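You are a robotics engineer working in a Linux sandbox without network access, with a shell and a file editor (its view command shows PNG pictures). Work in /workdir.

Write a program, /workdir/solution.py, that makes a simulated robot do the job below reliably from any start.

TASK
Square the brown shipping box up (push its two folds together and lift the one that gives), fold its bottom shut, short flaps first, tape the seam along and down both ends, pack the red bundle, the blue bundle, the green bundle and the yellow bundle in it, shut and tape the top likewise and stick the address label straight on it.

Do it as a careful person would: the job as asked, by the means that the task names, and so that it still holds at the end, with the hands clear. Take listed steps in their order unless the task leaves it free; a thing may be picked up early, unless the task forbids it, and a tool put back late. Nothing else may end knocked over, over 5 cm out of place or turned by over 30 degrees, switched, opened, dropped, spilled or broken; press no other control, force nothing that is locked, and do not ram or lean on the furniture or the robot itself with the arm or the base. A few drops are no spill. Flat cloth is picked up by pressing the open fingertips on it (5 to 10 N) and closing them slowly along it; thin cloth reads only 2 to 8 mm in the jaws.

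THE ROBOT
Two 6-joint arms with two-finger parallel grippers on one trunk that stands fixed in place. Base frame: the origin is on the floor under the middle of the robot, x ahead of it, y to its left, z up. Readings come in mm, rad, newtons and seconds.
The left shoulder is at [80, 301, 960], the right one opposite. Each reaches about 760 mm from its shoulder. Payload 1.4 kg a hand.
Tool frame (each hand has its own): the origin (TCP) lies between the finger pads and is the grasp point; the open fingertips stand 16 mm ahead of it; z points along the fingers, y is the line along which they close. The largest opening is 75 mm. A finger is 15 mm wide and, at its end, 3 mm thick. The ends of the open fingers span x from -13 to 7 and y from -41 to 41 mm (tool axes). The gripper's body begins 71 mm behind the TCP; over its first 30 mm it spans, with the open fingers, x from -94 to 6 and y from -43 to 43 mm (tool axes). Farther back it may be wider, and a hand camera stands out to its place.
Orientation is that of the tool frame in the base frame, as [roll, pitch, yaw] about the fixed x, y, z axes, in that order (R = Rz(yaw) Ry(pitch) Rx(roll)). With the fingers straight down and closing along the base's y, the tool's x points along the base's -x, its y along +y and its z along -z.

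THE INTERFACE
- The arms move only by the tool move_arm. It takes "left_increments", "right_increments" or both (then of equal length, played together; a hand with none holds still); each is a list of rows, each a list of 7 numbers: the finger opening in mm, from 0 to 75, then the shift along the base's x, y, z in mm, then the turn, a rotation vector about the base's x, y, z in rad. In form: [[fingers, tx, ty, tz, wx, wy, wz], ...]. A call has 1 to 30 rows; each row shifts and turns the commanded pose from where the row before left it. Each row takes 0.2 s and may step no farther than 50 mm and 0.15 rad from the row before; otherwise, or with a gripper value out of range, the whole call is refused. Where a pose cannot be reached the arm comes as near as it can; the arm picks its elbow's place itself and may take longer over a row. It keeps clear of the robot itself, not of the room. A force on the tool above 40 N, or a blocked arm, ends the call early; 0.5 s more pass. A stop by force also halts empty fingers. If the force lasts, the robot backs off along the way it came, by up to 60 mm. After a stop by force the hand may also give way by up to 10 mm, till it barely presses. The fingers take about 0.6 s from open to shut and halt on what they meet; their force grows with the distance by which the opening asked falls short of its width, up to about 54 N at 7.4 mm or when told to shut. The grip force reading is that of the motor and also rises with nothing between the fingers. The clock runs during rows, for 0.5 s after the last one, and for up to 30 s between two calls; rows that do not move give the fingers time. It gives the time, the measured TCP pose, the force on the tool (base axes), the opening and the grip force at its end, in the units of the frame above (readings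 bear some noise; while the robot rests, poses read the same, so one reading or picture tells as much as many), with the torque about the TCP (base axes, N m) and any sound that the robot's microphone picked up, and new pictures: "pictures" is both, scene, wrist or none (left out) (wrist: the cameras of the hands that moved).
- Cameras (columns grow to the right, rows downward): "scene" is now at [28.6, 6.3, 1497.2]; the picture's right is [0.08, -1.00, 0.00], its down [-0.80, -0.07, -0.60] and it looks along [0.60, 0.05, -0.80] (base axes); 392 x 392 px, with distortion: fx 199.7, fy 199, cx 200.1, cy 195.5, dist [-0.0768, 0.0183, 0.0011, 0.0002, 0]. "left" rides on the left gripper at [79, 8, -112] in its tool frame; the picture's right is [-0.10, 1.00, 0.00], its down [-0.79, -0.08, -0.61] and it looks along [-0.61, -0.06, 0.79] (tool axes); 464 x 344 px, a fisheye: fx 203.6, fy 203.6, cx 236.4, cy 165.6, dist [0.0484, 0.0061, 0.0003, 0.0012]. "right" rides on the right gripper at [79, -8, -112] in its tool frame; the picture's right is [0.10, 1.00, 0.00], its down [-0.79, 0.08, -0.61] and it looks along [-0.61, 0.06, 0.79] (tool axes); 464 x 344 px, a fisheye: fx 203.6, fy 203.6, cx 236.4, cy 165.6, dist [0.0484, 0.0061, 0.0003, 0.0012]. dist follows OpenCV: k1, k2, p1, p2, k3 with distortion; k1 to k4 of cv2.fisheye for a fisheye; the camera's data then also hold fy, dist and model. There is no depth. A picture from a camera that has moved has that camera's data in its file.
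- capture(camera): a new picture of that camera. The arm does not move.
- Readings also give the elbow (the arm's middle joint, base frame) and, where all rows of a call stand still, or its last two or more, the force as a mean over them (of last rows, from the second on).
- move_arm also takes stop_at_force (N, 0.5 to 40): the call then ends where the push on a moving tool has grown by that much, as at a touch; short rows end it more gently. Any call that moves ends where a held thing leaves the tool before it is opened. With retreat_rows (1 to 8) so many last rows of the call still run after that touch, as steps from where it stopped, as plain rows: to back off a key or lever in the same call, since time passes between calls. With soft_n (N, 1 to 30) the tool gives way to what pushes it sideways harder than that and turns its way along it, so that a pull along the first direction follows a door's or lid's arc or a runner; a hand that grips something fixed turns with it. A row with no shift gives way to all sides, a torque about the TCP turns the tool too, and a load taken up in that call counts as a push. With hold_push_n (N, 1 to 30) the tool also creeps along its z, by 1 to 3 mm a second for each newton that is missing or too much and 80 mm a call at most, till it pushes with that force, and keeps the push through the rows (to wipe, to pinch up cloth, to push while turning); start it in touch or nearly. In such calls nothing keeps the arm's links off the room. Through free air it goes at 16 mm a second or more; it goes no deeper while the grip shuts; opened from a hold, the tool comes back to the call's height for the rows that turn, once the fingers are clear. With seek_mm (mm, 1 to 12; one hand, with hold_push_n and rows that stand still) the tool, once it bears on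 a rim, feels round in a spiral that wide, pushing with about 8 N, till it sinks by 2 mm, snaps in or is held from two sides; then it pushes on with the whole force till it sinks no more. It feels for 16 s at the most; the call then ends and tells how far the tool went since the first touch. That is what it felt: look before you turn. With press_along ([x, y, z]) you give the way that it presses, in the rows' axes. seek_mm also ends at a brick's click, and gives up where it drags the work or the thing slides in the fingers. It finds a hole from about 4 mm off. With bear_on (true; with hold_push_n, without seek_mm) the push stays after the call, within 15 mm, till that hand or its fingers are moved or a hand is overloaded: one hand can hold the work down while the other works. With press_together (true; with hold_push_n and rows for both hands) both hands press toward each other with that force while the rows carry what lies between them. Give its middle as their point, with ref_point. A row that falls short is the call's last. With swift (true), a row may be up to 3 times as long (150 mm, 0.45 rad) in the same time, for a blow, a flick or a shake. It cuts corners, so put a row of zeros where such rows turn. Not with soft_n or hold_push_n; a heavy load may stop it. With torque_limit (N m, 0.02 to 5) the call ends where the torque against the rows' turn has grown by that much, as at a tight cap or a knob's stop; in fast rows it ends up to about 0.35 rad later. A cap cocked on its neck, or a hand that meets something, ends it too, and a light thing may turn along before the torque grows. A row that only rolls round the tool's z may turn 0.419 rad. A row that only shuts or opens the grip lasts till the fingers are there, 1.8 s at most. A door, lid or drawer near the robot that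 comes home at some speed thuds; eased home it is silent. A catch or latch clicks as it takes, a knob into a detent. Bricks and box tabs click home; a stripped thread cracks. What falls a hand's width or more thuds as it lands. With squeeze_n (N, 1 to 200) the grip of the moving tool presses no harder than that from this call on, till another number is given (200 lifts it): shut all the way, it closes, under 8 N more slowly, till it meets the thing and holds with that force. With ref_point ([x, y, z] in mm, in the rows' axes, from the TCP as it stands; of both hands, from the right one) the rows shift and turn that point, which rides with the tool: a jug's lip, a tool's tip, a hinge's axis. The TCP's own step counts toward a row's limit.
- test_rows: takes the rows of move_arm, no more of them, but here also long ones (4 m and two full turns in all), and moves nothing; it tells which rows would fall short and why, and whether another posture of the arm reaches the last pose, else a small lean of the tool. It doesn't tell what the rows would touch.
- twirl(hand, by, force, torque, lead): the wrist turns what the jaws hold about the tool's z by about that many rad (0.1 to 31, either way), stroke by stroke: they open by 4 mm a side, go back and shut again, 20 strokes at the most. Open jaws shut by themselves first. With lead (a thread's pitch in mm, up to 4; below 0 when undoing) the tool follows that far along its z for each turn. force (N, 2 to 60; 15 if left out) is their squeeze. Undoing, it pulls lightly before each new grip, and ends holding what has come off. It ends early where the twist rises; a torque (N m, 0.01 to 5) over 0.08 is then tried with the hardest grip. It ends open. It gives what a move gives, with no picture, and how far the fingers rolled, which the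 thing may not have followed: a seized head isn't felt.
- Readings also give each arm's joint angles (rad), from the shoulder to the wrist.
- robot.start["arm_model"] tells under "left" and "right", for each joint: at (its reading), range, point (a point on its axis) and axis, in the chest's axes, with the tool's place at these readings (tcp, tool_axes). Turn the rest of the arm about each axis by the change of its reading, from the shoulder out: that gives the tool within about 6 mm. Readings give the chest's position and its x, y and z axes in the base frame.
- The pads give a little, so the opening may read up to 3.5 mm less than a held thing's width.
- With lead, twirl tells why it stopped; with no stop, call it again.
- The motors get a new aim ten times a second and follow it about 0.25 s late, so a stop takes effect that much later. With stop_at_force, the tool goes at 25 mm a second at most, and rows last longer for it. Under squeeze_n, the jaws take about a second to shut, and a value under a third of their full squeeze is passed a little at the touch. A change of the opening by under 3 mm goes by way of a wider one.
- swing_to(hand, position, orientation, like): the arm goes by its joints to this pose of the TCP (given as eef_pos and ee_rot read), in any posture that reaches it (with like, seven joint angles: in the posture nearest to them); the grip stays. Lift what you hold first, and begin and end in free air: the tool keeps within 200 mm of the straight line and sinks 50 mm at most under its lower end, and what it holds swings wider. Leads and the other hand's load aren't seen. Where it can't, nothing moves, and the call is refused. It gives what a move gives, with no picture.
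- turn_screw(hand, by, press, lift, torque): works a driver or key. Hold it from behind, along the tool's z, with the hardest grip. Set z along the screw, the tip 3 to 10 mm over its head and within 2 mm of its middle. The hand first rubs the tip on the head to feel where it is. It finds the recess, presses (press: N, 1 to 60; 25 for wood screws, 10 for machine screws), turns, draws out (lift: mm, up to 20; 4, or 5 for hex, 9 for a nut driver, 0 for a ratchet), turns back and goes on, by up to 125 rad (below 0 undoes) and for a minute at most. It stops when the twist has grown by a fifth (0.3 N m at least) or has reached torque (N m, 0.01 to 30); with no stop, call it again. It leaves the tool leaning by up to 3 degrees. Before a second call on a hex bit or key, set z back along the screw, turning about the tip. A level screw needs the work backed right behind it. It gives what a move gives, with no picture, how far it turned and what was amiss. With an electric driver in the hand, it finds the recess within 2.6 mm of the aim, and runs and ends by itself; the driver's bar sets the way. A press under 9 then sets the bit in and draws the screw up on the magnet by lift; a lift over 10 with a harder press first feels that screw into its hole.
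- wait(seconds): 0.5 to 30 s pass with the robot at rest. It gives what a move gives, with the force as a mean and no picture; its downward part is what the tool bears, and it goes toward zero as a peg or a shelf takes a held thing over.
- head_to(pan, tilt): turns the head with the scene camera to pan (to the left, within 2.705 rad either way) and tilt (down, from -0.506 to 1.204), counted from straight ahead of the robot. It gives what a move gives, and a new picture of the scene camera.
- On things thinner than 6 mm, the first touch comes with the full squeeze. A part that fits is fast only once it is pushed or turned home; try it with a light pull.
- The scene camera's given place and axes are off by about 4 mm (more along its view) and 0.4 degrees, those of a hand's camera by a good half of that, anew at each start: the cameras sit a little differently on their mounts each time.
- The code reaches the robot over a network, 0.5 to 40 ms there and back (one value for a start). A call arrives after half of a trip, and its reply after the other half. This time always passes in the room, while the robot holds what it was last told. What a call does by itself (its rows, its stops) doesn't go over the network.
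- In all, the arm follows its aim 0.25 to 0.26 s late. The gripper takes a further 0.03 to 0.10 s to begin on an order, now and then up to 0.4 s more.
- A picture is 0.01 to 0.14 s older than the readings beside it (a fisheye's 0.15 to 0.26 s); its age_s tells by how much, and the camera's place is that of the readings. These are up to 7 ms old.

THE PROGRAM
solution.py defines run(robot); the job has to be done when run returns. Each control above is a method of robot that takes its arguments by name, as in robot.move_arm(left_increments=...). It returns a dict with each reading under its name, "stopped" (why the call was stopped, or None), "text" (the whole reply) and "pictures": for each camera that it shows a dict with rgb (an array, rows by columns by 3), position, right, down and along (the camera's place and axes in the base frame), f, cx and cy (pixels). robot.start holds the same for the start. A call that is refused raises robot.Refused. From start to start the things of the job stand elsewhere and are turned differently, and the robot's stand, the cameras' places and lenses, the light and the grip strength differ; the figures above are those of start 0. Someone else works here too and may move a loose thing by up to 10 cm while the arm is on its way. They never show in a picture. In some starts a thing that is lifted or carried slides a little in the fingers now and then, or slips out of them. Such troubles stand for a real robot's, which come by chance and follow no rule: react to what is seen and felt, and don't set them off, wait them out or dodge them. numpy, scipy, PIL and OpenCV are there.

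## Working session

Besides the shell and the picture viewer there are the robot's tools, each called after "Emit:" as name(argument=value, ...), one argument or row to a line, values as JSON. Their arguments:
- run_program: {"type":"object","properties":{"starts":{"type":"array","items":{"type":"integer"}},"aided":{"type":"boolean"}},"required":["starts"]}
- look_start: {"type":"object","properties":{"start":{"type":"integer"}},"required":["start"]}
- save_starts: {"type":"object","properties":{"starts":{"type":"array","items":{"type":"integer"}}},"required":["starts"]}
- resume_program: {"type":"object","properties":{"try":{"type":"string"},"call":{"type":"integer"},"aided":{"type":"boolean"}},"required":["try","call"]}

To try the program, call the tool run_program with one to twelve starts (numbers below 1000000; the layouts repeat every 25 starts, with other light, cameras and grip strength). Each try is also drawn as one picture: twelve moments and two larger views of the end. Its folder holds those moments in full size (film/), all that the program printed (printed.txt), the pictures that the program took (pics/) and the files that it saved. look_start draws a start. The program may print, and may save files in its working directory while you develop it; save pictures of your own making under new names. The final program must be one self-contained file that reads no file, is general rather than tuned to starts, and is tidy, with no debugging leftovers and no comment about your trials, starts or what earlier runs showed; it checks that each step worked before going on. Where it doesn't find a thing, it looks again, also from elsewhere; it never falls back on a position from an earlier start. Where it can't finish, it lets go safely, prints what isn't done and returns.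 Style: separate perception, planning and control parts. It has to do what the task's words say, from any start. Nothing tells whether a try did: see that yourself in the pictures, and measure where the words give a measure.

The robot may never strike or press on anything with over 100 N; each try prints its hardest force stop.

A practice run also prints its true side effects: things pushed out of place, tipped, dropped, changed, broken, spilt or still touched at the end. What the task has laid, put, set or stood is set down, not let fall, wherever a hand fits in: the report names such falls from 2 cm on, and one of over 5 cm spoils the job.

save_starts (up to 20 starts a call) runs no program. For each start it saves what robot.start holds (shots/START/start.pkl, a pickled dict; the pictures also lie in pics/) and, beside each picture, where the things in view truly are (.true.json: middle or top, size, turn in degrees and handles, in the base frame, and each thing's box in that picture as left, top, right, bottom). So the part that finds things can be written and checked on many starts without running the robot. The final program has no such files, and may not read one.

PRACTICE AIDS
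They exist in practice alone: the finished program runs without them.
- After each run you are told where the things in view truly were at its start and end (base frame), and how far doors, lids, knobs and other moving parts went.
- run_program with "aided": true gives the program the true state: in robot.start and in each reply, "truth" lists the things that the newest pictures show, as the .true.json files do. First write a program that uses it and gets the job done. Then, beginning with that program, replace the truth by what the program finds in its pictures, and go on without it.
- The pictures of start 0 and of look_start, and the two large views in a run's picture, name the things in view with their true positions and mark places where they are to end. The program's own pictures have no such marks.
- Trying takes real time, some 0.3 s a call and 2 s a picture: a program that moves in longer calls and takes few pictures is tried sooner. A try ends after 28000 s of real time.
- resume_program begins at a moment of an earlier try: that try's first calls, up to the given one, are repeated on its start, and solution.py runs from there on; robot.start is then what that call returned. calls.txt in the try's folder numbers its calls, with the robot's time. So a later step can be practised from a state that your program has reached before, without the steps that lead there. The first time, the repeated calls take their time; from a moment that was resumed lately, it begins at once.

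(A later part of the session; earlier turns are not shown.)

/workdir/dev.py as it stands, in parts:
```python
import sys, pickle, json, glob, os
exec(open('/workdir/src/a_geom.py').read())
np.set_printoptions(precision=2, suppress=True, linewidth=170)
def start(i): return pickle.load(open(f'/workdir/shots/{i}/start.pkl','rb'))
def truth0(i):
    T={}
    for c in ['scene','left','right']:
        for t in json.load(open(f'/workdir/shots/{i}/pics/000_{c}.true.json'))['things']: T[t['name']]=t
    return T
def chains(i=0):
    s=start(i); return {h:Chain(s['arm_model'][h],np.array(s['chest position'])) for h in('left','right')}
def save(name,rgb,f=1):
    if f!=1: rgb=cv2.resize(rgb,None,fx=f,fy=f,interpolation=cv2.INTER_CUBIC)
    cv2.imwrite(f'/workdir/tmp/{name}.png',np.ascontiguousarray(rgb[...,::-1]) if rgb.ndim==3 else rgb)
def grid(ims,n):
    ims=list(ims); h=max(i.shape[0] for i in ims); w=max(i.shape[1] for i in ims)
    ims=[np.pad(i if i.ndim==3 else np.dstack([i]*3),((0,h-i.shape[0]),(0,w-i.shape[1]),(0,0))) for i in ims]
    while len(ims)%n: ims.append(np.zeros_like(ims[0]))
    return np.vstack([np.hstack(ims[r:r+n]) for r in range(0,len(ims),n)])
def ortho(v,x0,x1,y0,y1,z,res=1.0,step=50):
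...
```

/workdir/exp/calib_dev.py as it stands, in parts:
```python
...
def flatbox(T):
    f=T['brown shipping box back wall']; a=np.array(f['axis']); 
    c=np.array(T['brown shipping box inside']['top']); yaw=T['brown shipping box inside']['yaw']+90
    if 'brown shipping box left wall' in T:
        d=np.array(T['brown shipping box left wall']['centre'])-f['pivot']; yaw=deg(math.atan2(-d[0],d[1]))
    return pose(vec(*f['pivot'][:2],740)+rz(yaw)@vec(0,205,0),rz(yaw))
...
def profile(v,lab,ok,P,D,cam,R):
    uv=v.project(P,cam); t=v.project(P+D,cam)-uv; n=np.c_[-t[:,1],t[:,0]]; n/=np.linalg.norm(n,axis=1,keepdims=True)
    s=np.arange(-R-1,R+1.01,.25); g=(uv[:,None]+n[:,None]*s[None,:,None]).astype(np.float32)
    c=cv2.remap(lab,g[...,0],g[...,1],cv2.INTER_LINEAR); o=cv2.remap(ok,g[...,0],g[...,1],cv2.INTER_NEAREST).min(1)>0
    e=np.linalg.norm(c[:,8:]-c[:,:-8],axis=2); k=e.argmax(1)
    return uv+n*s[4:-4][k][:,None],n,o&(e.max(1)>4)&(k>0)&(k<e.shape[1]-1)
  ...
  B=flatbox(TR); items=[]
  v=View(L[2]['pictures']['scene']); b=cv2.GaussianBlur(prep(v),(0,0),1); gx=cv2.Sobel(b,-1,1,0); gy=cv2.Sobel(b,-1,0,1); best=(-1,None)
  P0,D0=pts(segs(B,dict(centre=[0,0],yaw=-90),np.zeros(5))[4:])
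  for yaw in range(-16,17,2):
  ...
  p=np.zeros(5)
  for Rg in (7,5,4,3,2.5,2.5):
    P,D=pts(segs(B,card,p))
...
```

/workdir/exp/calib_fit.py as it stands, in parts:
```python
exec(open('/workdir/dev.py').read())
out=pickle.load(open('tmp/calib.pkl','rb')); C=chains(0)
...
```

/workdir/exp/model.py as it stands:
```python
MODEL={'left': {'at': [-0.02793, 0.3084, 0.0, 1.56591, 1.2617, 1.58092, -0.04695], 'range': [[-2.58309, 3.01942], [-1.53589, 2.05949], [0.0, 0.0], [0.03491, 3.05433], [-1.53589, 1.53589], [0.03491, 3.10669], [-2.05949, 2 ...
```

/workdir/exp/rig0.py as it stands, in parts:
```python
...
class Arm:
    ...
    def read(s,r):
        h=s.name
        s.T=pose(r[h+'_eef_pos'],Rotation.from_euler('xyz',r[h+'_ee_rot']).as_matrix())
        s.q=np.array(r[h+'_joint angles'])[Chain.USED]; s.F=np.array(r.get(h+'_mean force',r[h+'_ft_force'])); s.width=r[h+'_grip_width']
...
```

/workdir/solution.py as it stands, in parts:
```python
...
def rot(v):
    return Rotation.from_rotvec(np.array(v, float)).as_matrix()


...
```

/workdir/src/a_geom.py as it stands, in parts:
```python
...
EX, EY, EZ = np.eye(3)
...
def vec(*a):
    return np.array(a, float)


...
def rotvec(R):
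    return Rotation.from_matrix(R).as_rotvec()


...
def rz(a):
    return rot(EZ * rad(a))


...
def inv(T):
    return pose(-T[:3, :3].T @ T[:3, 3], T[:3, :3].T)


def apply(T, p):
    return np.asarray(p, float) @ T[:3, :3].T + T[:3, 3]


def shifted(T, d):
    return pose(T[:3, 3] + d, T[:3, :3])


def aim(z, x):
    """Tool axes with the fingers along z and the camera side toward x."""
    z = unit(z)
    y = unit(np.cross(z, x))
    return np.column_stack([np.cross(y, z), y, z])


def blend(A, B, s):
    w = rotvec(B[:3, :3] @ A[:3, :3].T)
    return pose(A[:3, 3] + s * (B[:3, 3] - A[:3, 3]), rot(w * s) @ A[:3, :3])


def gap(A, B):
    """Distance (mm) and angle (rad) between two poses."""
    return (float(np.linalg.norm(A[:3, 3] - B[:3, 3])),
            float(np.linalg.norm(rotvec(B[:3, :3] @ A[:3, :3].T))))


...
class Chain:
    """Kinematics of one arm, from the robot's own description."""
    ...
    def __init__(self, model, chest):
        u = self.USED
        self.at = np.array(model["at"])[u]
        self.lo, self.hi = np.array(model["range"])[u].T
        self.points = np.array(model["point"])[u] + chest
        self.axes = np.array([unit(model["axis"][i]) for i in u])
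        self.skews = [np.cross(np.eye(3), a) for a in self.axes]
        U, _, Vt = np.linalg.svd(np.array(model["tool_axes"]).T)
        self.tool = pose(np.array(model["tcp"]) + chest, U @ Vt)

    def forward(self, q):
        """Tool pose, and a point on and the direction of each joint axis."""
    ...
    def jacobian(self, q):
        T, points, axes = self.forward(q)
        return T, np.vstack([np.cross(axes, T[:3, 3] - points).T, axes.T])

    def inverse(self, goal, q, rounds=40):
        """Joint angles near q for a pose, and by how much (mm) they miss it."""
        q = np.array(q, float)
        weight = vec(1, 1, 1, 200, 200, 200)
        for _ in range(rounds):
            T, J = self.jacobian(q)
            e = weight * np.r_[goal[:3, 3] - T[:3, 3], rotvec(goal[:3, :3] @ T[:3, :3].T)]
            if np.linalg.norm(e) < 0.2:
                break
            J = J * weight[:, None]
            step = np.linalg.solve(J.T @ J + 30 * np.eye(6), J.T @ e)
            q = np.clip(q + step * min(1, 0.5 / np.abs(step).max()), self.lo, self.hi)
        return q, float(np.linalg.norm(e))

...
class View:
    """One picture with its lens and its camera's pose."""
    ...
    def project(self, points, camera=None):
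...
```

View /workdir/tmp/a.png

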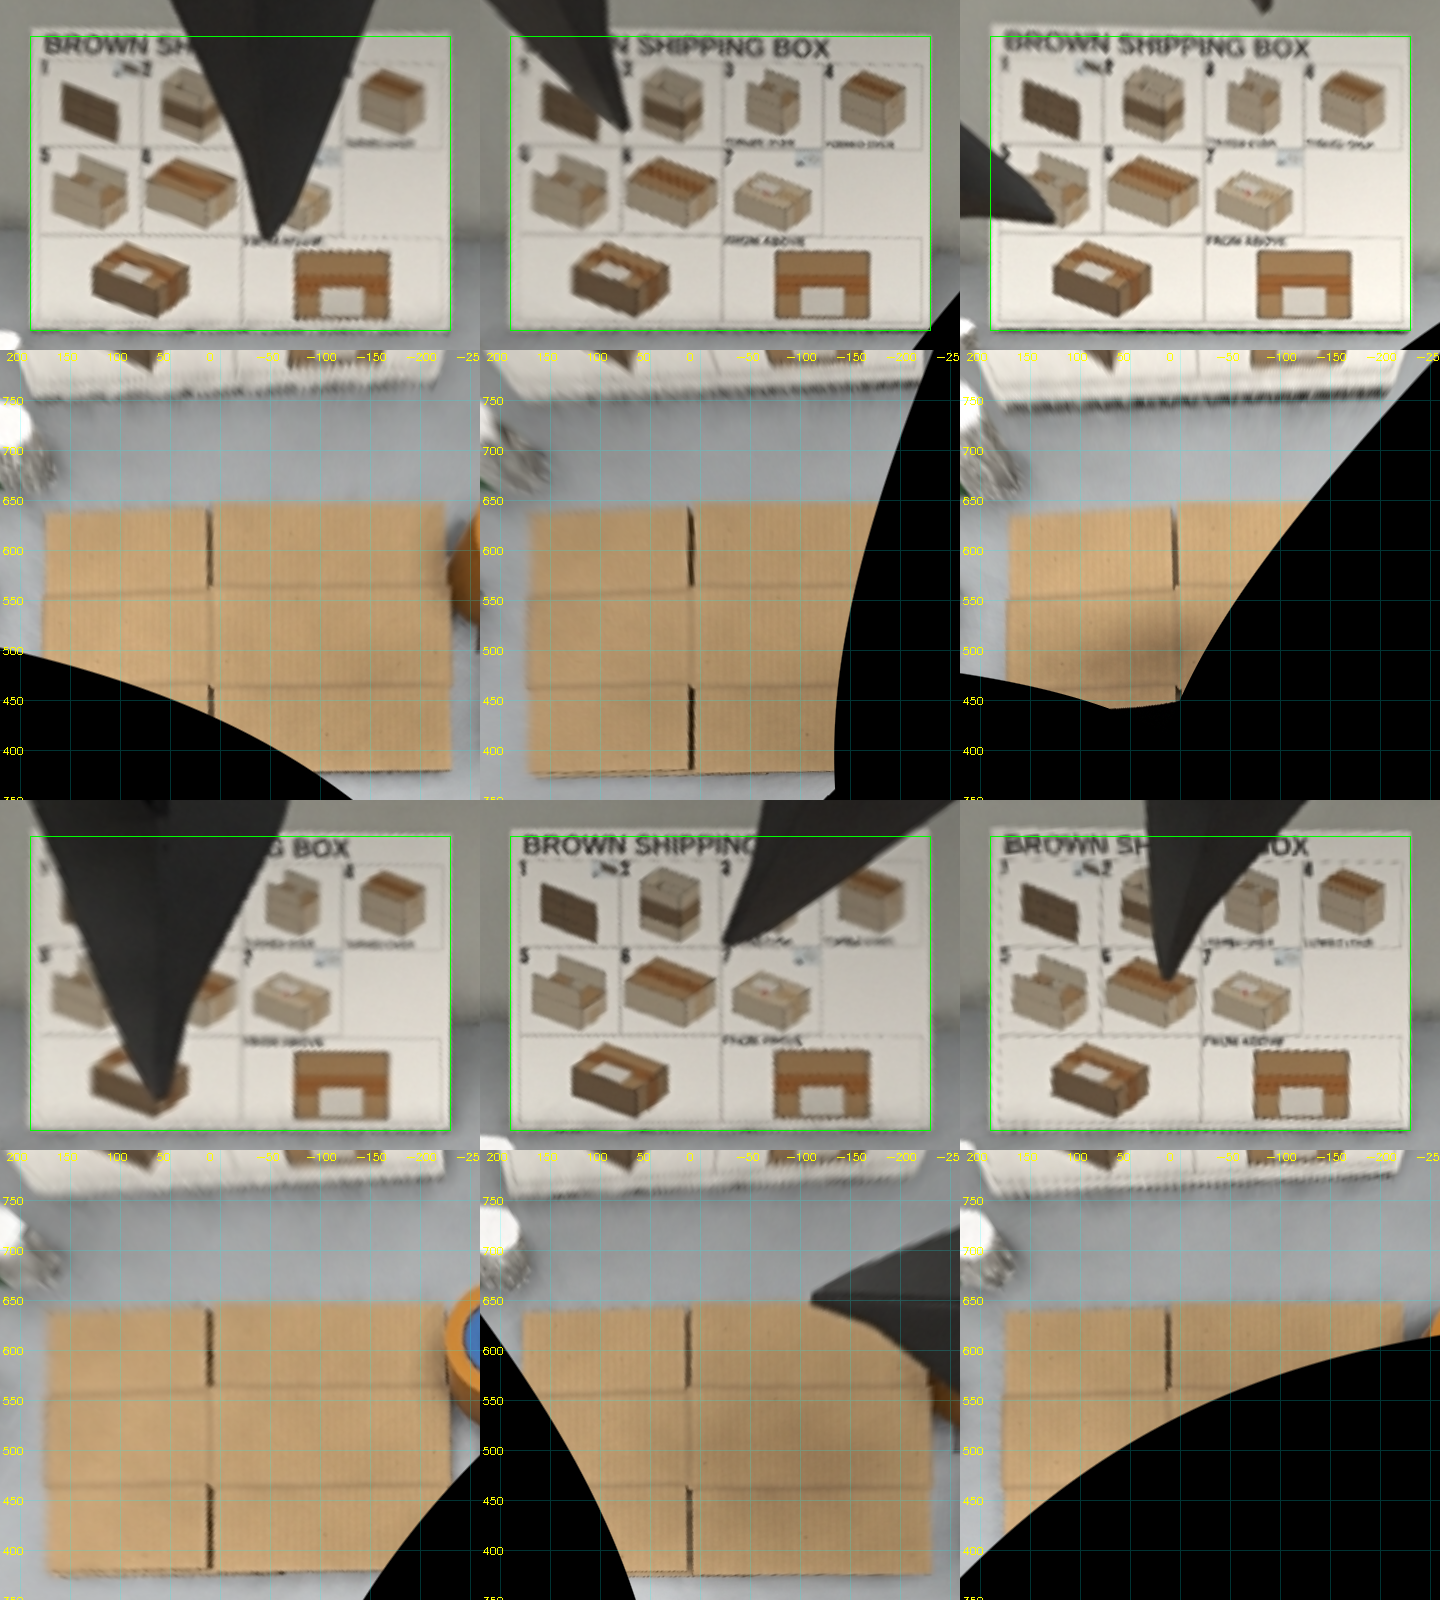

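```bash
cd /workdir; python3 - <<'E'
s=open('exp/calib_dev.py').read()
a=s.index("    a=136.5"); b=s.index("    Cd=pose")
s=s[:a]+"""    a=136
    S=[((a,-205,14),(a,30,14)),((-a,-205,13),(a,-205,13)),((a-4,205,5),(-a+4,205,5)),((-a,200,1),(-a,-30,1)),
       ((55,35,14),(130,35,14)),((-55,35,14),(-130,35,14)),((51,-200,14),(51,30,14)),((-51,-200,14),(-51,30,14)),((47,40,14),(47,200,7.5)),((-47,40,14),(-47,200,7.5))]
    S=[apply(B,np.array(s)) for s in S]
"""+s[b:]
s=s.replace("np.zeros(5))[4:])","np.zeros(5))[10:])").replace("Ln=306","Ln=302")
s=s.replace("e=np.linalg.norm(c[:,8:]-c[:,:-8],axis=2); k=e.argmax(1)","""d=c[:,:-8]-c[:,8:]; e=d[...,2].copy(); e[160:]=d[160:,:,0]; e[64:160]=((c[:,8:,0]+c[:,:-8,0]-2*c[:,4:-4,0])*6)[64:160]; k=e.argmax(1)""")
s=s.replace("(7,5,4,3,2.5,2.5)","(8,6,5,4,3,3,2.5,2.5)")
open('exp/calib_dev.py','w').write(s)
E
python3 exp/calib_dev.py | head -12;  python3 exp/calib_fit.py | sed "s/'off', 'tool', //; s/  */ /g" | grep -v back
```

```text
{'centre': array([875., -10.,   0.]), 'yaw': -86}
0 card [ 3.9  -2.29 -1.17 -1.31  1.02]
{'centre': array([ 725., -105.,    0.]), 'yaw': -92}
2 card [-2.63  3.93 -0.07 -0.94  1.04]
{'centre': array([850., -20.,   0.]), 'yaw': -88}
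6 card [-7.66 -0.4  -2.09 -0.84  0.95]
right [-3.55  2.08 -3.5   0.4  -0.48  1.99] 0.25 165 [0.65 0.1  1.66 0.93 1.9  1.09]
right [-3.96  1.85 -4.67  0.65  0.06  2.11] 0.27 190 [ 0.13 -0.37  2.46  0.2   0.97  0.23]
right [-2.58  0.45 -3.18  0.62  0.44  2.13] 0.24 186 [ 0.64 -0.01  2.17  0.09  1.83 -0.61]
right [-3.48  1.3  -4.2   0.61  0.93  2.05] 0.25 184 [ 0.38  0.13  1.35  1.26  1.4  -1.45]
right [-0.63 -2.98  0.3   0.16 -0.47  2.09] 0.29 121 [ 0.91  0.7   1.49  0.17  2.63 -0.07]
right [-2.59  3.9  -2.27  1.18 -0.    1.92] 0.23 200 [ 0.4  -0.03  1.48  1.23  1.4  -0.43]
0 left 25 mean [1.47 3.71 1.46 0.57 0.59 4.41] sd [2.59 3.04 2.32 1.34 0.65 1.19] meas sd [0.72 0.91 0.75 0.12 0.11 0.07]
 ['base'] [-0.4 0.2 -0.18 1.89 -0.78 0.65 4.78 -2.88 -0.19 -0.02 5.49 6.57 -2.52 0.93] res [1.31 1.19 1.14 0.45 0.2 0.22]
 ['base', 'grav'] [-0.49 -0.55 0.11 1.71 -0.85 0.82 4.64 -3.19 0.04 -0.07 5.49 8.52 -3.8 1.46 0.06 -0. 0.51 1.32 4.46] res [0.88 1.32 1.29 0.26 0.16 0.1 ]
 ['base', 'lag'] [-0.51 0.27 -0.27 2.04 -0.93 0.8 5.06 -2.83 -0.14 -0.09 5.58 6.44 -3.14 1.51 -0.25 -0.03 0. -0.08 -0.35 -0.17] res [0.77 1.13 1.76 0.42 0.23 0.11]
0 right 26 mean [-2.95 2.68 -2.4 0.6 -0.35 2.03] sd [1.93 2.19 1.57 0.31 0.49 0.2 ] meas sd [0.59 0.69 0.6 0.1 0.1 0.06]
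 ['base'] [ 0.05 0. 0.08 -0.1 0.54 -1.55 2.41 -0.18 0.19 -0.09 2.06 -1.13 0.64 2.8 ] res [1.1 1.01 1.34 0.26 0.37 0.19]
 ['base', 'grav'] [ 0.06 -0.25 0.41 -0.21 0.59 -1.45 2.5 0.28 0.18 -0.11 2.06 -0.99 0.56 2.54 0.02 -0.08 0.35 0.51 2.48] res [1.26 1.24 1.26 0.25 0.31 0.16]
 ['base', 'lag'] [ 0.04 0.2 -0.19 -0.06 0.62 -1.09 2.44 0.79 0.13 -0.1 2.04 -2.48 0.3 3.65 -0.16 0.01 0.02 -0.12 -0.16 -0.1 ] res [1.83 0.77 1.4 0.29 0.31 0.14]
2 left 25 mean [ -2.07 -1.02 -16.34 -0.01 -1.82 1.92] sd [6.41 4.27 1.76 1.54 1.11 1.84] meas sd [0.75 0.86 0.72 0.11 0.11 0.08]
 ['base'] [ -0.49 0.89 -0.68 -2.99 -0.84 2.89 2.08 -3.41 -0.36 -0.16 1.32 -17.61 1.31 6.74] res [1.96 1.2 1.25 0.37 0.25 0.16]
 ['base', 'grav'] [ -0.47 -0.08 -0.59 -3.37 -0.81 3.07 1.8 -4.54 -0.21 -0.19 1.26 -14.66 -0.09 6.91 0.09 0.07 0.51 0.98 5.33] res [2.47 0.79 0.79 0.25 0.16 0.15]
 ['base', 'lag'] [ -0.54 0.81 -0.66 -2.88 -0.92 3.11 2.23 -4.31 -0.38 -0.2 1.39 -16.79 0.1 6.5 -0.22 -0. -0.08 -0.1 -0.24 -0.21] res [1.9 1.66 0.88 0.2 0.21 0.17]
2 right 25 mean [-2.57 7.25 -7.33 0.87 -2.07 -1.58] sd [5.67 5.24 3.72 1.78 1.25 1.67] meas sd [0.62 0.81 0.48 0.12 0.12 0.07]
 ['base'] [ 0.06 0.34 -0.19 -2.87 1.45 1.78 1.45 2.53 0.04 0. -2.06 -13.86 3.39 5.65] res [1.12 2.55 1.43 0.37 0.47 0.2 ]
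 ['base', 'grav'] [ 0.18 -0.34 -0.01 -3.26 1.57 2.07 1.26 3.11 -0.04 0.04 -1.94 -12.67 3.71 6.2 0.06 0.01 0.5 1.2 3.82] res [1.34 2.56 1.23 0.31 0.18 0.19]
 ['base', 'lag'] [ 0.05 0.46 -0.2 -3.1 1.47 2.28 1.16 3.68 -0.1 0.01 -2.11 -15.13 3.59 7.2 -0.13 -0.02 -0.06 -0.16 -0.29 -0.21] res [1.34 2.37 1.55 0.26 0.3 0.13]
6 left 26 mean [ 1.21 4.56 6.46 0.12 1.25 -0.27] sd [5.67 3.78 2.4 1.58 1.09 2.01] meas sd [0.69 0.78 0.65 0.1 0.1 0.07]
 ['base'] [ 0.09 0.12 0.72 2.22 0.36 0.1 2.25 0.04 0.14 -0.26 1.04 11.73 0.5 3.51] res [1.78 0.96 1.04 0.2 0.21 0.16]
 ['base', 'grav'] [ 0.17 -0.42 0.82 1.95 0.43 0.16 1.88 -0.7 0.17 -0.3 0.94 13.59 0.21 3.6 0.05 0.03 0.44 0.25 2.84] res [1.83 0.85 0.93 0.2 0.18 0.09]
 ['base', 'lag'] [ 0.14 0.22 0.66 2.25 0.37 0.06 2.36 -0.21 0.1 -0.34 1.02 11.78 0.4 3.8 -0.15 -0.06 -0.11 -0.19 -0.11 -0.09] res [1.89 0.83 1.13 0.21 0.19 0.16]
6 right 26 mean [ 5.69 1.57 -1.6 0.01 1.28 -0.93] sd [2.37 3.45 2.84 1.17 0.64 1.3 ] meas sd [0.52 0.67 0.56 0.1 0.09 0.06]
 ['base'] [-0.41 0.57 -0.66 2.27 -0.73 4.83 2.35 -6.71 0.39 -0.2 -0.78 6.34 2.2 1.57] res [1.29 1.61 1.03 0.47 0.2 0.15]
 ['base', 'grav'] [-0.17 -0.12 -0.74 1.98 -0.4 5.07 2.43 -5.79 0.31 -0.13 -0.58 7.79 1.97 2.49 0.05 0.08 0.31 1.57 2.25] res [1.17 1.59 1.43 0.21 0.21 0.13]
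 ['base', 'lag'] [-0.38 0.68 -0.65 2.09 -0.57 5.04 2.55 -6.21 0.34 -0.15 -0.76 5.79 1.81 2.51 -0.26 -0.04 0. -0.04 -0.34 -0.14] res [1.26 1.7 0.87 0.21 0.25 0.12]
```

```bash
cd /workdir
cat > src/c_control.py <<'E'


# ============================================================================
# Control
# ============================================================================
HANDS = ("left", "right")
DOWN = aim(-EZ, -EX)
OPEN, SHUT = 75.0, 0.0


class Trouble(Exception):
    """A step can't be done or didn't work."""


class Arm:
    """One arm: its calibrated kinematics, its readings and what it was last told."""
    FLEX = np.radians([0, 0.055, 0.02, 0.45, 0, 0])      # unsensed bending, rad per N m
    PLAY = np.radians([0, 0, 0, 0, 0.3, 0.45])           # play that a load takes up
    LAG = vec(6, 15, 16, 14, 16, 10) / 1000              # how far friction lets a joint trail
    STIFFNESS = vec(80, 80, 80, 10, 10, 10)              # N m per rad

    def __init__(self, name, model, reply):
        self.name = name
        self.side = 1 if name == "left" else -1
        self.chain = Chain(model, np.array(reply["chest position"]))
        self.offsets, self.shift, self.mount = np.zeros(6), np.zeros(3), np.eye(4)
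        self.load = None
        self.trim = np.zeros(6)
        self.read(reply)
        self.grip = min(self.width, OPEN)
        self.rebase()

    def read(self, reply):
        n = self.name
        self.q = np.array(reply[n + "_joint angles"])[Chain.USED]
        self.reported = pose(reply[n + "_eef_pos"], Rotation.from_euler("xyz", reply[n + "_ee_rot"]).as_matrix())
        self.force = np.array(reply.get(n + "_mean force", reply[n + "_ft_force"]))
        self.width = reply[n + "_grip_width"]

    def rebase(self):
        """Take the arm's aim to be where it now stands."""
        self.aimed, self.trend = self.q.copy(), np.zeros(6)
        self.told = self.chain.forward(self.q + self.yielding(self.q))[0]

    def torques(self, q, own=True):
        T, points, axes = self.chain.forward(q)
        weights = [(apply(T, self.load[0]), self.load[1], 6)] if self.load else []
        if own:
            weights += [(apply(T, (-40, 0, -110)), 8.8, 6), (points[4], 3.9, 4),
                        (points[3], 5.9, 3), (points[2], 12.8, 2)]
        torque = np.zeros(6)
        for place, newtons, joints in weights:
            lever = (place - points[:joints]) / 1000
            torque[:joints] += newtons * (lever[:, 0] * axes[:joints, 1] - lever[:, 1] * axes[:joints, 0])
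        return torque

    def sag(self, q):
        torque = self.torques(q)
        return self.FLEX * torque + self.PLAY * np.tanh(torque / 0.1)

    def yielding(self, q):
        """How far beyond q the motors have to aim in order to rest at q."""
        return self.trim - self.torques(q, own=False) / self.STIFFNESS

    def pose_at(self, q):
        return shifted(self.chain.forward(q + self.offsets + self.sag(q))[0], self.shift)

    @property
    def pose(self):
        return self.pose_at(self.q)

    @property
    def goal(self):
        return self.pose_at(self.aimed)

    def solve(self, T, seed=None):
        """Joint readings that put the true tool at T, and the miss in mm."""
        q = self.aimed if seed is None else seed
        for _ in range(2):
            q, miss = self.chain.inverse(shifted(T, -self.shift), q, self.offsets + self.sag(q))
        return q, miss

    def posture(self, T):
        """As solve, but from scratch: the usual elbow-up posture."""
        d = T[:3, 3] - 170 * T[:3, 2] - self.chain.points[0]
        turn = math.atan2(d[1], d[0]) * self.chain.axes[0, 2]
        tries = [self.solve(T, vec(turn, 0.5, 1.5, pitch, 1.57, 0)) for pitch in (0.8, -0.4)]
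        return min(tries, key=lambda t: round(t[1]))

    def row(self, q):
        """The next row of a move, so that the joints come to rest at q."""
        self.trend = np.clip(self.trend + (q - self.aimed) / 0.006, -1, 1)
        self.aimed = q
        ahead = np.clip(q + self.LAG * self.trend + self.yielding(q), self.chain.lo, self.chain.hi)
        T, before = self.chain.forward(ahead)[0], self.told
        far, turn = gap(before, T)
        self.told = T = blend(before, T, min(1, 49 / max(far, 1), 0.147 / max(turn, 0.01)))
        return [float(v) for v in (self.grip, *(T[:3, 3] - before[:3, 3]), *rotvec(T[:3, :3] @ before[:3, :3].T))]


class Rig:
    """Both arms and the cameras, in true (calibrated) coordinates."""

    def __init__(self, robot):
        self.robot = robot
        self.arms = {h: Arm(h, robot.start["arm_model"][h], robot.start) for h in HANDS}
        self.left, self.right = self.arms["left"], self.arms["right"]
        self.head_mount = np.eye(4)
        self.reply = robot.start

    def note(self, reply):
        if "left_eef_pos" in reply:
            self.reply = reply
            for arm in self.arms.values():
                arm.read(reply)
        return reply

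    def view(self, camera):
        view = View(self.note(self.robot.capture(camera=camera))["pictures"][camera])
        if camera == "scene":
            view.pose = view.pose @ self.head_mount
        else:
            arm = self.arms[camera]
            view.pose = arm.pose @ inv(arm.reported) @ view.pose @ arm.mount
        return view

    def play(self, tracks, rest=0, **options):
        """Run joint tracks ({arm: [q, ...]}) together. False if the robot stopped them."""
        count = max(len(t) for t in tracks.values()) + rest
        for first in range(0, count, 30):
            steps = range(first, min(first + 30, count))
            rows = {a.name + "_increments": [a.row(t[min(i, len(t) - 1)]) for i in steps] for a, t in tracks.items()}
            reply = self.note(self.robot.move_arm(**rows, **options))
            for arm in tracks:
                if reply["stopped"] or arm.name + " hand out of reach" in reply["text"]:
                    arm.rebase()
            if reply["stopped"]:
                return False
        return True

    def move(self, paths, step=30.0, **options):
        """Straight lines through tool poses ({arm: pose or poses}); step is in mm per row."""
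        paths = {a: [a.goal] + (p if isinstance(p, list) else [p]) for a, p in paths.items()}
        tracks = {a: [a.aimed] for a in paths}
        for k in range(1, max(len(p) for p in paths.values())):
            legs = {a: (p[min(k - 1, len(p) - 1)], p[min(k, len(p) - 1)]) for a, p in paths.items()}
            far, turn = np.max([gap(*leg) for leg in legs.values()], axis=0)
            count = max(1, math.ceil(max(far / step, turn / min(0.12, step / 200))))
            for arm, leg in legs.items():
                for i in range(1, count + 1):
                    q, miss = arm.solve(blend(*leg, i / count), tracks[arm][-1])
                    if miss > 12:
                        raise Trouble(f"the {arm.name} arm can't reach {leg[1][:3, 3].round()}")
                    tracks[arm].append(q)
        return self.play({a: t[1:] for a, t in tracks.items()}, **options)

    def swing(self, goals, step=42.0, **options):
        """Go by the joints to tool poses ({arm: pose})."""
        ends, count = {}, 1
        for arm, T in goals.items():
            ends[arm], miss = arm.posture(T)
            if miss > 12:
                raise Trouble(f"the {arm.name} arm can't reach {T[:3, 3].round()}")
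            way = [arm.pose_at(q) for q in np.linspace(arm.aimed, ends[arm], 9)]
            far, turn = 8 * np.max([gap(A, B) for A, B in zip(way, way[1:])], axis=0)
            count = max(count, math.ceil(max(far / step, turn / min(0.12, step / 200))))
        return self.play({a: list(np.linspace(a.aimed, q, count + 1)[1:]) for a, q in ends.items()}, **options)

    def jaws(self, widths, rows=3, **options):
        for arm, width in widths.items():
            arm.grip = float(width)
        return self.play({a: [a.aimed] * rows for a in widths}, **options)

    def settle(self, *arms, within=2.0, rounds=2):
        """In free air: take out what the arms still lie off their goals."""
        for _ in range(rounds):
            off = [a for a in arms if max(np.multiply(gap(a.pose, a.goal), (1, 120))) > within]
            if not off:
                return
            for arm in off:
                arm.trim = arm.trim + 0.8 * (arm.aimed - arm.q)
            self.play({a: [a.aimed] for a in off})
E
python3 - <<'E'
s=open('/workdir/src/a_geom.py').read()
s=s.replace('''    def inverse(self, goal, q, rounds=40):
        """Joint angles near q for a pose, and by how much (mm) they miss it."""''','''    def inverse(self, goal, q, bias=0.0, rounds=40):
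        """Readings near q (the joints lie bias off them) for a pose, and the miss in mm."""''').replace("T, J = self.jacobian(q)\n            e","T, J = self.jacobian(q + bias)\n            e")
s=s.replace("        self.points = np.array(model","        self.lo[2] = 0.34  # the robot won't stretch its elbow any farther\n        self.points = np.array(model")
open('/workdir/src/a_geom.py','w').write(s)
E
cat > exp/harness.py <<'E'

# ---- development harness (never part of the final program) ----
import pickle, sys, traceback, base64, time as _time
np.set_printoptions(precision=1, suppress=True, linewidth=170)
class Proxy:
    def __init__(s,robot):
        s._r=robot; s.start=dict(robot.start); s.start.setdefault('arm_model',MODEL); s.Refused=robot.Refused; s.log=[]; s.truth={}; s.n=N0; s.rig=None; s.job=None; s._keep(robot.start,'start',{})
    def _keep(s,r,name,kw):
        s.seen={}
        for t in r.get('truth',[]) or []: s.seen[t['name'].replace('brown shipping box','').strip() or 'box']=t
        s.truth.update(s.seen); s.log.append(dict(r,call=name,kw=kw,n=s.n))
    def state(s):
        if s.rig is None: return None
        st={h:{k:v for k,v in a.__dict__.items() if k!='chain'} for h,a in s.rig.arms.items()}; st['head']=s.rig.head_mount
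        st['job']={k:v for k,v in s.job.__dict__.items() if k not in('rig','left','right','robot')} if s.job is not None else {}
        return pickle.dumps(_plain(st))
    def __getattr__(s,name):
        f=getattr(s._r,name)
        def g(**kw):
            s.log[-1]['state']=s.state(); s.n+=1
            r=f(**kw); s._keep(r,name,kw)
            if r.get('stopped'): print(f'  [{s.n}] STOP',r['stopped'])
            for l in r['text'].split('\n'):
                if not l.startswith(('left_','right_','time','chest','head','left joints allow','right joints allow','pictures','truth','camera')) and l.strip() and name!='capture': print(f'  [{s.n}] !',l[:200])
            return r
        return g
def _plain(x):
    if isinstance(x,dict): return {k:_plain(v) for k,v in x.items()}
    if isinstance(x,(list,tuple)): return type(x)(_plain(v) for v in x)
    if type(x).__name__ in globals() and hasattr(x,'__dict__'): return {'__class':type(x).__name__,**_plain(x.__dict__)}
    return x
def _rich(x):
    if isinstance(x,dict):
        d={k:_rich(v) for k,v in x.items() if k!='__class'}
        if '__class' not in x: return d
        c=globals()[x['__class']]; o=c.__new__(c); o.__dict__.update(d); return o
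    if isinstance(x,(list,tuple)): return type(x)(_rich(v) for v in x)
    return x
CAL={0:dict(left=([-.49,-.55,.11,1.71,-.85,-5.49],[8.5,-3.8,1.5]),right=([.06,-.25,.41,-.21,.59,2.06],[-1,.6,2.5])),
     2:dict(left=([-.47,-.08,-.59,-3.37,-.81,-1.26],[-14.7,0,6.9]),right=([.18,-.34,0,-3.26,1.57,-1.94],[-12.7,3.7,6.2])),
     6:dict(left=([.17,-.42,.82,1.95,.43,-.94],[13.6,.2,3.6]),right=([-.17,-.12,-.74,1.98,-.4,-.58],[7.8,2,2.5]))}
def devrig(P,cal=None,job=None):
    g=job.rig if job else Rig(P); P.rig=g; P.job=job
    if cal is not None:
        for h,a in g.arms.items(): a.offsets=np.radians(CAL[cal][h][0]); a.shift=vec(*CAL[cal][h][1])
    if STATE:
        st=_rich(pickle.loads(base64.b64decode(STATE)))
        for h,a in g.arms.items(): a.__dict__.update(st[h])
        g.head_mount=st['head']
        if job: job.__dict__.update(st['job'])
    return g
def snap(tag='',*cams):
    P=PROXY; seen={}
    for c in cams or ('scene',):
        P.capture(camera=c); P.log[-1]['tag']=tag; seen.update(P.seen)
    out=[]
    for k,t in sorted(seen.items()):
        if 'now' in t: out.append(''.join(w[0] for w in k.replace('back','k').split())+'=%.0f'%t['now'])
        elif k=='box': out.append(f"box{t['centre']} yaw{t['yaw']} tilt{t['tilt']}")
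    print(f'[{P.n}] t={P.rig.reply["time"]} {tag}:',' '.join(out))
def where(tag=''):
    g=PROXY.rig
    print(f'[{PROXY.n}] {tag}',*[f"| {h[0]} {a.pose[:3,3]} e{a.pose[:3,3]-a.goal[:3,3]} r{rotvec(a.pose[:3,:3]@a.goal[:3,:3].T)*57.3} F{a.force} w{a.width}" for h,a in g.arms.items()])
def run(robot):
    global PROXY
    P=PROXY=Proxy(robot); old=sys.stdout; sys.stdout=open('out.txt','w',buffering=1); t0=_time.time()
    try: main(P)
    except BaseException: traceback.print_exc(file=sys.stdout)
    finally:
        P.log[-1]['state']=P.state(); print('END call',P.n,'real',round(_time.time()-t0),'cpu',round(_time.process_time()))
        for r in P.log:
            r['pictures']={c:dict(p,rgb=cv2.imencode('.jpg',p['rgb'],[1,96,cv2.IMWRITE_JPEG_SAMPLING_FACTOR,cv2.IMWRITE_JPEG_SAMPLING_FACTOR_444])[1]) for c,p in (r.get('pictures') or {}).items()}
        pickle.dump(P.log,open('log.pkl','wb')); sys.stdout=old
E
cat > mk.py <<'E'
# usage: mk.py exp/file.py [try call]   -> builds solution.py (dev build)
import sys,glob,pickle,base64
src=''.join(open(f).read() for f in sorted(glob.glob('/workdir/src/*.py')))
st,n0='',0
if len(sys.argv)>2:
    d=sorted(glob.glob(f'/workdir/runs/{sys.argv[2]}*'))[0]; n0=int(sys.argv[3])
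    st=base64.b64encode([r for r in pickle.load(open(d+'/log.pkl','rb')) if r['n']==n0][0]['state']).decode()
s=src+open('/workdir/exp/model.py').read()+f'N0={n0}\nSTATE={st!r}\n'+open('/workdir/exp/harness.py').read()+open(sys.argv[1]).read()
compile(s,'solution.py','exec'); open('/workdir/solution.py','w').write(s)
E
cat >> dev.py <<'E'
for _f in sorted(glob.glob('/workdir/src/*.py'))[1:]: exec(compile(open(_f).read(),_f,'exec'))
def rundir(name=None): return sorted(glob.glob(f'/workdir/runs/{name or ""}*'))[-1]
def load(name=None):
    L=pickle.load(open(rundir(name)+'/log.pkl','rb'))
    for r in L:
        for p in (r.get('pictures') or {}).values():
            if p['rgb'].ndim<3: p['rgb']=cv2.imdecode(p['rgb'],1)
    return L
def arms(i=0):
    s=start(i); return [Arm(h,s['arm_model'][h],s) for h in HANDS]
E
cat > show.py <<'E'
# usage: show.py [run] [cols] [scale] [call numbers...]  -> tmp/a.png, montage of tagged pictures
exec(open('/workdir/dev.py').read())
a=sys.argv[1:]+['']*3; L=load(a[0] if a[0] not in('','-') else None); sel=[int(x) for x in a[3:] if x]; ims=[]
for r in L:
    if (r['n'] in sel) if sel else 'tag' in r:
        for c,p in r['pictures'].items():
            if c=='scene':
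                v=View(p); u=v.project(vec(450,0,850)); k=p['f']*.58
                im=cv2.warpAffine(p['rgb'],np.float32([[k/232,0,u[0]-k],[0,k/232,u[1]-k*172/232]]),(464,344),flags=cv2.INTER_CUBIC|cv2.WARP_INVERSE_MAP)
            else: im=p['rgb'][::-1,::-1].copy()
            cv2.putText(im,f"{r['n']} {r.get('tag','')}",(4,14),0,.5,(255,255,0)); ims.append(im)
save('a',grid(ims,int(a[1] or 3)),float(a[2] or 1))
E
cat > exp/e3.py <<'E'
def main(P):
    g=devrig(P,0); L,R=g.left,g.right
    g.swing({R:pose((330,-120,1060),aim((.35,1,0.25),-EZ))})
    for k,(p,Rm) in enumerate([((400,130,900),DOWN),((400,130,900),rz(-90)@DOWN),((420,130,900),rz(70)@DOWN),((540,150,1000),aim(EX,-EZ))]):
        g.swing({L:pose(p,Rm)},rest=1); where(); g.settle(L,R); where(); snap('h%d'%k,'right')
        if k==1: g.jaws({L:0}); snap('shut','right'); g.jaws({L:75})
E
python3 mk.py exp/e3.py
```

```text
(no output)
```

Emit:
run_program(
  starts=[0],
  aided=true,
)

```text
start 0: the program ran to its end; ended at 0 s after 0 calls; force stops 0; side effects: none; picture: runs/004_start0/film.png
truly, at the start (base frame, mm): red bundle middle [516.0, 282.0, 757.0], turned -23.0 degrees; brown shipping box inside top [465.0, 60.0, 828.0], turned -90.0 degrees; blue bundle middle [388.0, 471.0, 757.0], turned 88.0 degrees; green bundle middle [700.0, 239.0, 757.0], turned 84.0 degrees; yellow bundle middle [550.0, 419.0, 757.0], turned -30.0 degrees; address label middle [569.0, -488.0, 815.0], turned -80.0 degrees; brown shipping box back bottom flap middle [416.0, -110.0, 752.0], turned to 0.0 degrees (shut 90.0, open 0.0); brown shipping box front bottom flap middle [416.0, 60.0, 742.0], turned to 0.0 degrees (shut 90.0, open 0.0); brown shipping box left bottom flap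 middle [420.0, 95.0, 749.0], turned to 0.0 degrees (shut 90.0, open 0.0); brown shipping box back wall middle [510.0, -110.0, 752.0], turned to 178.0 degrees (shut 90.0, open 0.0); brown shipping box left wall middle [510.0, 95.0, 749.0], turned to 2.0 degrees (shut 90.0, open 0.0); brown shipping box left top flap middle [600.0, 95.0, 749.0], turned to 0.0 degrees (shut 90.0, open 0.0); brown shipping box back top flap middle [604.0, -110.0, 752.0], turned to 0.0 degrees (shut 90.0, open 0.0); blue tape gun middle [536.0, -290.0, 769.0], turned -5.0 degrees
truly, at the end (base frame, mm): red bundle middle [516.0, 282.0, 757.0], turned -23.0 degrees; brown shipping box inside top [465.0, 60.0, 828.0], turned -90.0 degrees; blue bundle middle [388.0, 471.0, 757.0], turned 88.0 degrees; green bundle middle [700.0, 239.0, 757.0], turned 84.0 degrees; yellow bundle middle [550.0, 419.0, 757.0], turned -30.0 degrees; address label middle [569.0, -488.0, 815.0], turned -80.0 degrees; brown shipping box back bottom flap middle [416.0, -110.0, 752.0], turned to 0.0 degrees (shut 90.0, open 0.0); brown shipping box front bottom flap middle [416.0, 60.0, 742.0], turned to 0.0 degrees (shut 90.0, open 0.0); brown shipping box left bottom flap middle [420.0, 95.0, 749.0], turned to 0.0 degrees (shut 90.0, open 0.0); brown shipping box back wall middle [510.0, -110.0, 752.0], turned to 178.0 degrees (shut 90.0, open 0.0); brown shipping box left wall middle [510.0, 95.0, 749.0], turned to 2.0 degrees (shut 90.0, open 0.0); brown shipping box left top flap middle [600.0, 95.0, 749.0], turned to 0.0 degrees (shut 90.0, open 0.0); brown shipping box back top flap middle [604.0, -110.0, 752.0], turned to 0.0 degrees (shut 90.0, open 0.0); blue tape gun middle [536.0, -290.0, 769.0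], turned -5.0 degrees
truly, parts that move: brown shipping box back bottom flap turns from 90 (shut) to 0 (open) degrees: 0 at the start, 0 to 0 on the way, 0 at the end; brown shipping box front bottom flap turns from 90 (shut) to 0 (open) degrees: 0 at the start, 0 to 0 on the way, 0 at the end; brown shipping box left bottom flap turns from 90 (shut) to 0 (open) degrees: 0 at the start, 0 to 0 on the way, 0 at the end; brown shipping box back wall turns from 90 (shut) to 0 (open) degrees: 178 at the start, 178 to 178 on the way, 178 at the end; brown shipping box left wall turns from 90 (shut) to 0 (open) degrees: 2 at the start, 2 to 2 on the way, 2 at the end; brown shipping box left top flap turns from 90 (shut) to 0 (open) degrees: 0 at the start, 0 to 0 on the way, 0 at the end; brown shipping box back top flap turns from 90 (shut) to 0 (open) degrees: 0 at the start, 0 to 0 on the way, 0 at the end
```

```bash
cd /workdir; rm -f tmp/a.png; d=$(ls -d runs/* | tail -1); cat $d/out.txt | sed 's/  */ /g'; tail -3 $d/calls.txt; python3 - <<'E'
exec(open('/workdir/dev.py').read())
ims=[]
for r in load():
    if 'tag' in r:
        st=pickle.loads(r['state']); A=arms()
        for a in A: a.__dict__.update(st[a.name])
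        v=View(r['pictures']['right']); v.pose=A[1].pose@inv(A[1].reported)@v.pose; v.pose=inv(A[0].pose)@v.pose; c=v.pose[:3,3]; print(c, list(r)[:6])
        v.pose=(pose((0,0,0),np.array([[0,0,-1],[1,0,0],[0,-1,0]])) if abs(c[1])>abs(c[0]) else pose((0,0,0),np.array([[0,0,-1],[0,1,0],[1,0,0]])))@v.pose
        im=ortho(v,-40,300,-130,130,0 if abs(c[1])>abs(c[0]) else -30,.55,20); ims.append((255*(im/255.)**.6).astype(np.uint8))
save('a',grid(ims,3))
E
```

```text
Traceback (most recent call last):
 File "solution.py", line 445, in run
 try: main(P)
 ~~~~^^^
 File "solution.py", line 454, in main
 g.swing({R:pose((330,-120,1060),aim((.35,1,0.25),-EZ))})
 ~~~~~~~^^^^^^^^^^^^^^^^^^^^^^^^^^^^^^^^^^^^^^^^^^^^^^^^^
 File "solution.py", line 356, in swing
 raise Trouble(f"the {arm.name} arm can't reach {T[:3, 3].round()}")
<run_path>.Trouble: the right arm can't reach [ 330. -120. 1060.]
END call 0 real 0 cpu 0tail: cannot open 'runs/004_start0/calls.txt' for reading: No such file or directory
Traceback (most recent call last):
  File "<stdin>", line 10, in <module>
  File "<string>", line 16, in grid
ValueError: max() iterable argument is empty
```

View /workdir/tmp/a.png

```text
The path /workdir/tmp/a.png does not exist. Please provide a valid path.
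```

```bash
cd /workdir; cat > dry.py <<'E'
# kinematic dry run of solution.py: dry.py START | dry.py TRY CALL
exec(open('/workdir/dev.py').read())
import runpy
if len(sys.argv)>2:
    L=load(sys.argv[1]); L=[r for r in L if r['n']<=int(sys.argv[2])]; s=dict([r for r in L if 'left_eef_pos' in r][-1]); s['truth']=list({t['name']:t for r in L for t in r.get('truth') or []}.values()); s['pictures']=start(0)['pictures']
else: s=start(int(sys.argv[1])); s['truth']=list(truth0(int(sys.argv[1])).values())
class Fake:
    Refused=RuntimeError
    def __init__(f): f.start=s; f.r=dict(s); f.C=chains(); f.q={h:np.array(s[h+'_joint angles'])[Chain.USED] for h in HANDS}; f.T={h:f.C[h].forward(f.q[h])[0] for h in HANDS}; f.m={h:f.q[h].copy() for h in HANDS}
    def capture(f,camera): return dict(f.r,pictures={camera:s['pictures'][camera]})
    def wait(f,**k): return dict(f.r,pictures={})
    def head_to(f,**k): return f.capture('scene')
    def move_arm(f,**k):
        for h in HANDS:
            for r in k.get(h+'_increments',[]):
                f.T[h]=pose(f.T[h][:3,3]+r[1:4],rot(r[4:])@f.T[h][:3,:3]); f.q[h],e=f.C[h].inverse(f.T[h],f.q[h]); f.r[h+'_grip_width']=r[0]
                f.m[h]=np.clip(f.m[h],f.q[h]-Arm.LAG,f.q[h]+Arm.LAG)
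            T=f.C[h].forward(f.m[h])[0]; f.r[h+'_eef_pos']=list(T[:3,3]); f.r[h+'_ee_rot']=list(Rotation.from_matrix(T[:3,:3]).as_euler('xyz')); f.r[h+'_joint angles']=list(np.insert(f.m[h],2,0))
        f.r['text']=''; f.r['stopped']=None
        return dict(f.r,pictures={})
os.makedirs('/workdir/tmp/dry',exist_ok=True); os.chdir('/workdir/tmp/dry'); runpy.run_path('/workdir/solution.py')['run'](Fake())
o=open('out.txt').read(); print(o[o.index('Traceback'):][-900:] if 'Traceback' in o else 'dry ok '+o.split('\n')[-2])
E
cat > out.sh <<'E'
cd /workdir; rm -f tmp/a.png; d=$(ls -d runs/$1* | tail -1); echo $d; sed 's/  */ /g; s/\[ /[/g; s/ \]/]/g' $d/out.txt
E
sed -i 's/pose((330,-120,1060),aim((.35,1,0.25),-EZ))/pose((330,-60,1000),aim((.55,1,0.15),-EZ))/; s/130,900/170,900/g' exp/e3.py; python3 mk.py exp/e3.py; python3 dry.py 0
```

```text
dry ok END call 12 real 0 cpu 1
```

Emit:
run_program(
  starts=[0],
  aided=true,
)

```text
start 0: the program ran to its end; ended at 28 s after 20 calls; force stops 0; side effects: none; picture: runs/005_start0/film.png
truly, at the start (base frame, mm): red bundle middle [516.0, 282.0, 757.0], turned -23.0 degrees; brown shipping box inside top [465.0, 60.0, 828.0], turned -90.0 degrees; blue bundle middle [388.0, 471.0, 757.0], turned 88.0 degrees; green bundle middle [700.0, 239.0, 757.0], turned 84.0 degrees; yellow bundle middle [550.0, 419.0, 757.0], turned -30.0 degrees; address label middle [569.0, -488.0, 815.0], turned -80.0 degrees; brown shipping box back bottom flap middle [416.0, -110.0, 752.0], turned to 0.0 degrees (shut 90.0, open 0.0); brown shipping box front bottom flap middle [416.0, 60.0, 742.0], turned to 0.0 degrees (shut 90.0, open 0.0); brown shipping box left bottom flap middle [420.0, 95.0, 749.0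], turned to 0.0 degrees (shut 90.0, open 0.0); brown shipping box back wall middle [510.0, -110.0, 752.0], turned to 178.0 degrees (shut 90.0, open 0.0); brown shipping box left wall middle [510.0, 95.0, 749.0], turned to 2.0 degrees (shut 90.0, open 0.0); brown shipping box left top flap middle [600.0, 95.0, 749.0], turned to 0.0 degrees (shut 90.0, open 0.0); brown shipping box back top flap middle [604.0, -110.0, 752.0], turned to 0.0 degrees (shut 90.0, open 0.0); blue tape gun middle [536.0, -290.0, 769.0], turned -5.0 degrees
truly, at the end (base frame, mm): red bundle middle [516.0, 282.0, 757.0], turned -23.0 degrees; brown shipping box inside top [465.0, 60.0, 828.0], turned -90.0 degrees; blue bundle middle [388.0, 471.0, 757.0], turned 88.0 degrees; green bundle middle [700.0, 239.0, 757.0], turned 84.0 degrees; yellow bundle middle [550.0, 419.0, 757.0], turned -30.0 degrees; address label middle [569.0, -488.0, 815.0], turned -80.0 degrees; brown shipping box left wall middle [510.0, 95.0, 749.0], turned to 2.0 degrees (shut 90.0, open 0.0); brown shipping box left top flap middle [600.0, 95.0, 749.0], turned to 0.0 degrees (shut 90.0, open 0.0); brown shipping box back bottom flap middle [416.0, -110.0, 752.0], turned to 0.0 degrees (shut 90.0, open 0.0); brown shipping box left bottom flap middle [420.0, 95.0, 749.0], turned to 0.0 degrees (shut 90.0, open 0.0); brown shipping box front bottom flap middle [416.0, 60.0, 742.0], turned to 0.0 degrees (shut 90.0, open 0.0); brown shipping box back wall middle [510.0, -110.0, 752.0], turned to 178.0 degrees (shut 90.0, open 0.0); brown shipping box back top flap middle [604.0, -110.0, 752.0], turned to 0.0 degrees (shut 90.0, open 0.0); blue tape gun middle [536.0, -290.0, 769.0], turned -5.0 degrees; leaflet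 middle [874.0, -13.0, 873.0], turned -87.0 degrees
truly, parts that move: brown shipping box back bottom flap turns from 90 (shut) to 0 (open) degrees: 0 at the start, 0 to 0 on the way, 0 at the end; brown shipping box front bottom flap turns from 90 (shut) to 0 (open) degrees: 0 at the start, 0 to 0 on the way, 0 at the end; brown shipping box left bottom flap turns from 90 (shut) to 0 (open) degrees: 0 at the start, 0 to 0 on the way, 0 at the end; brown shipping box back wall turns from 90 (shut) to 0 (open) degrees: 178 at the start, 178 to 178 on the way, 178 at the end; brown shipping box left wall turns from 90 (shut) to 0 (open) degrees: 2 at the start, 2 to 2 on the way, 2 at the end; brown shipping box left top flap turns from 90 (shut) to 0 (open) degrees: 0 at the start, 0 to 0 on the way, 0 at the end; brown shipping box back top flap turns from 90 (shut) to 0 (open) degrees: 0 at the start, 0 to 0 on the way, 0 at the end
```

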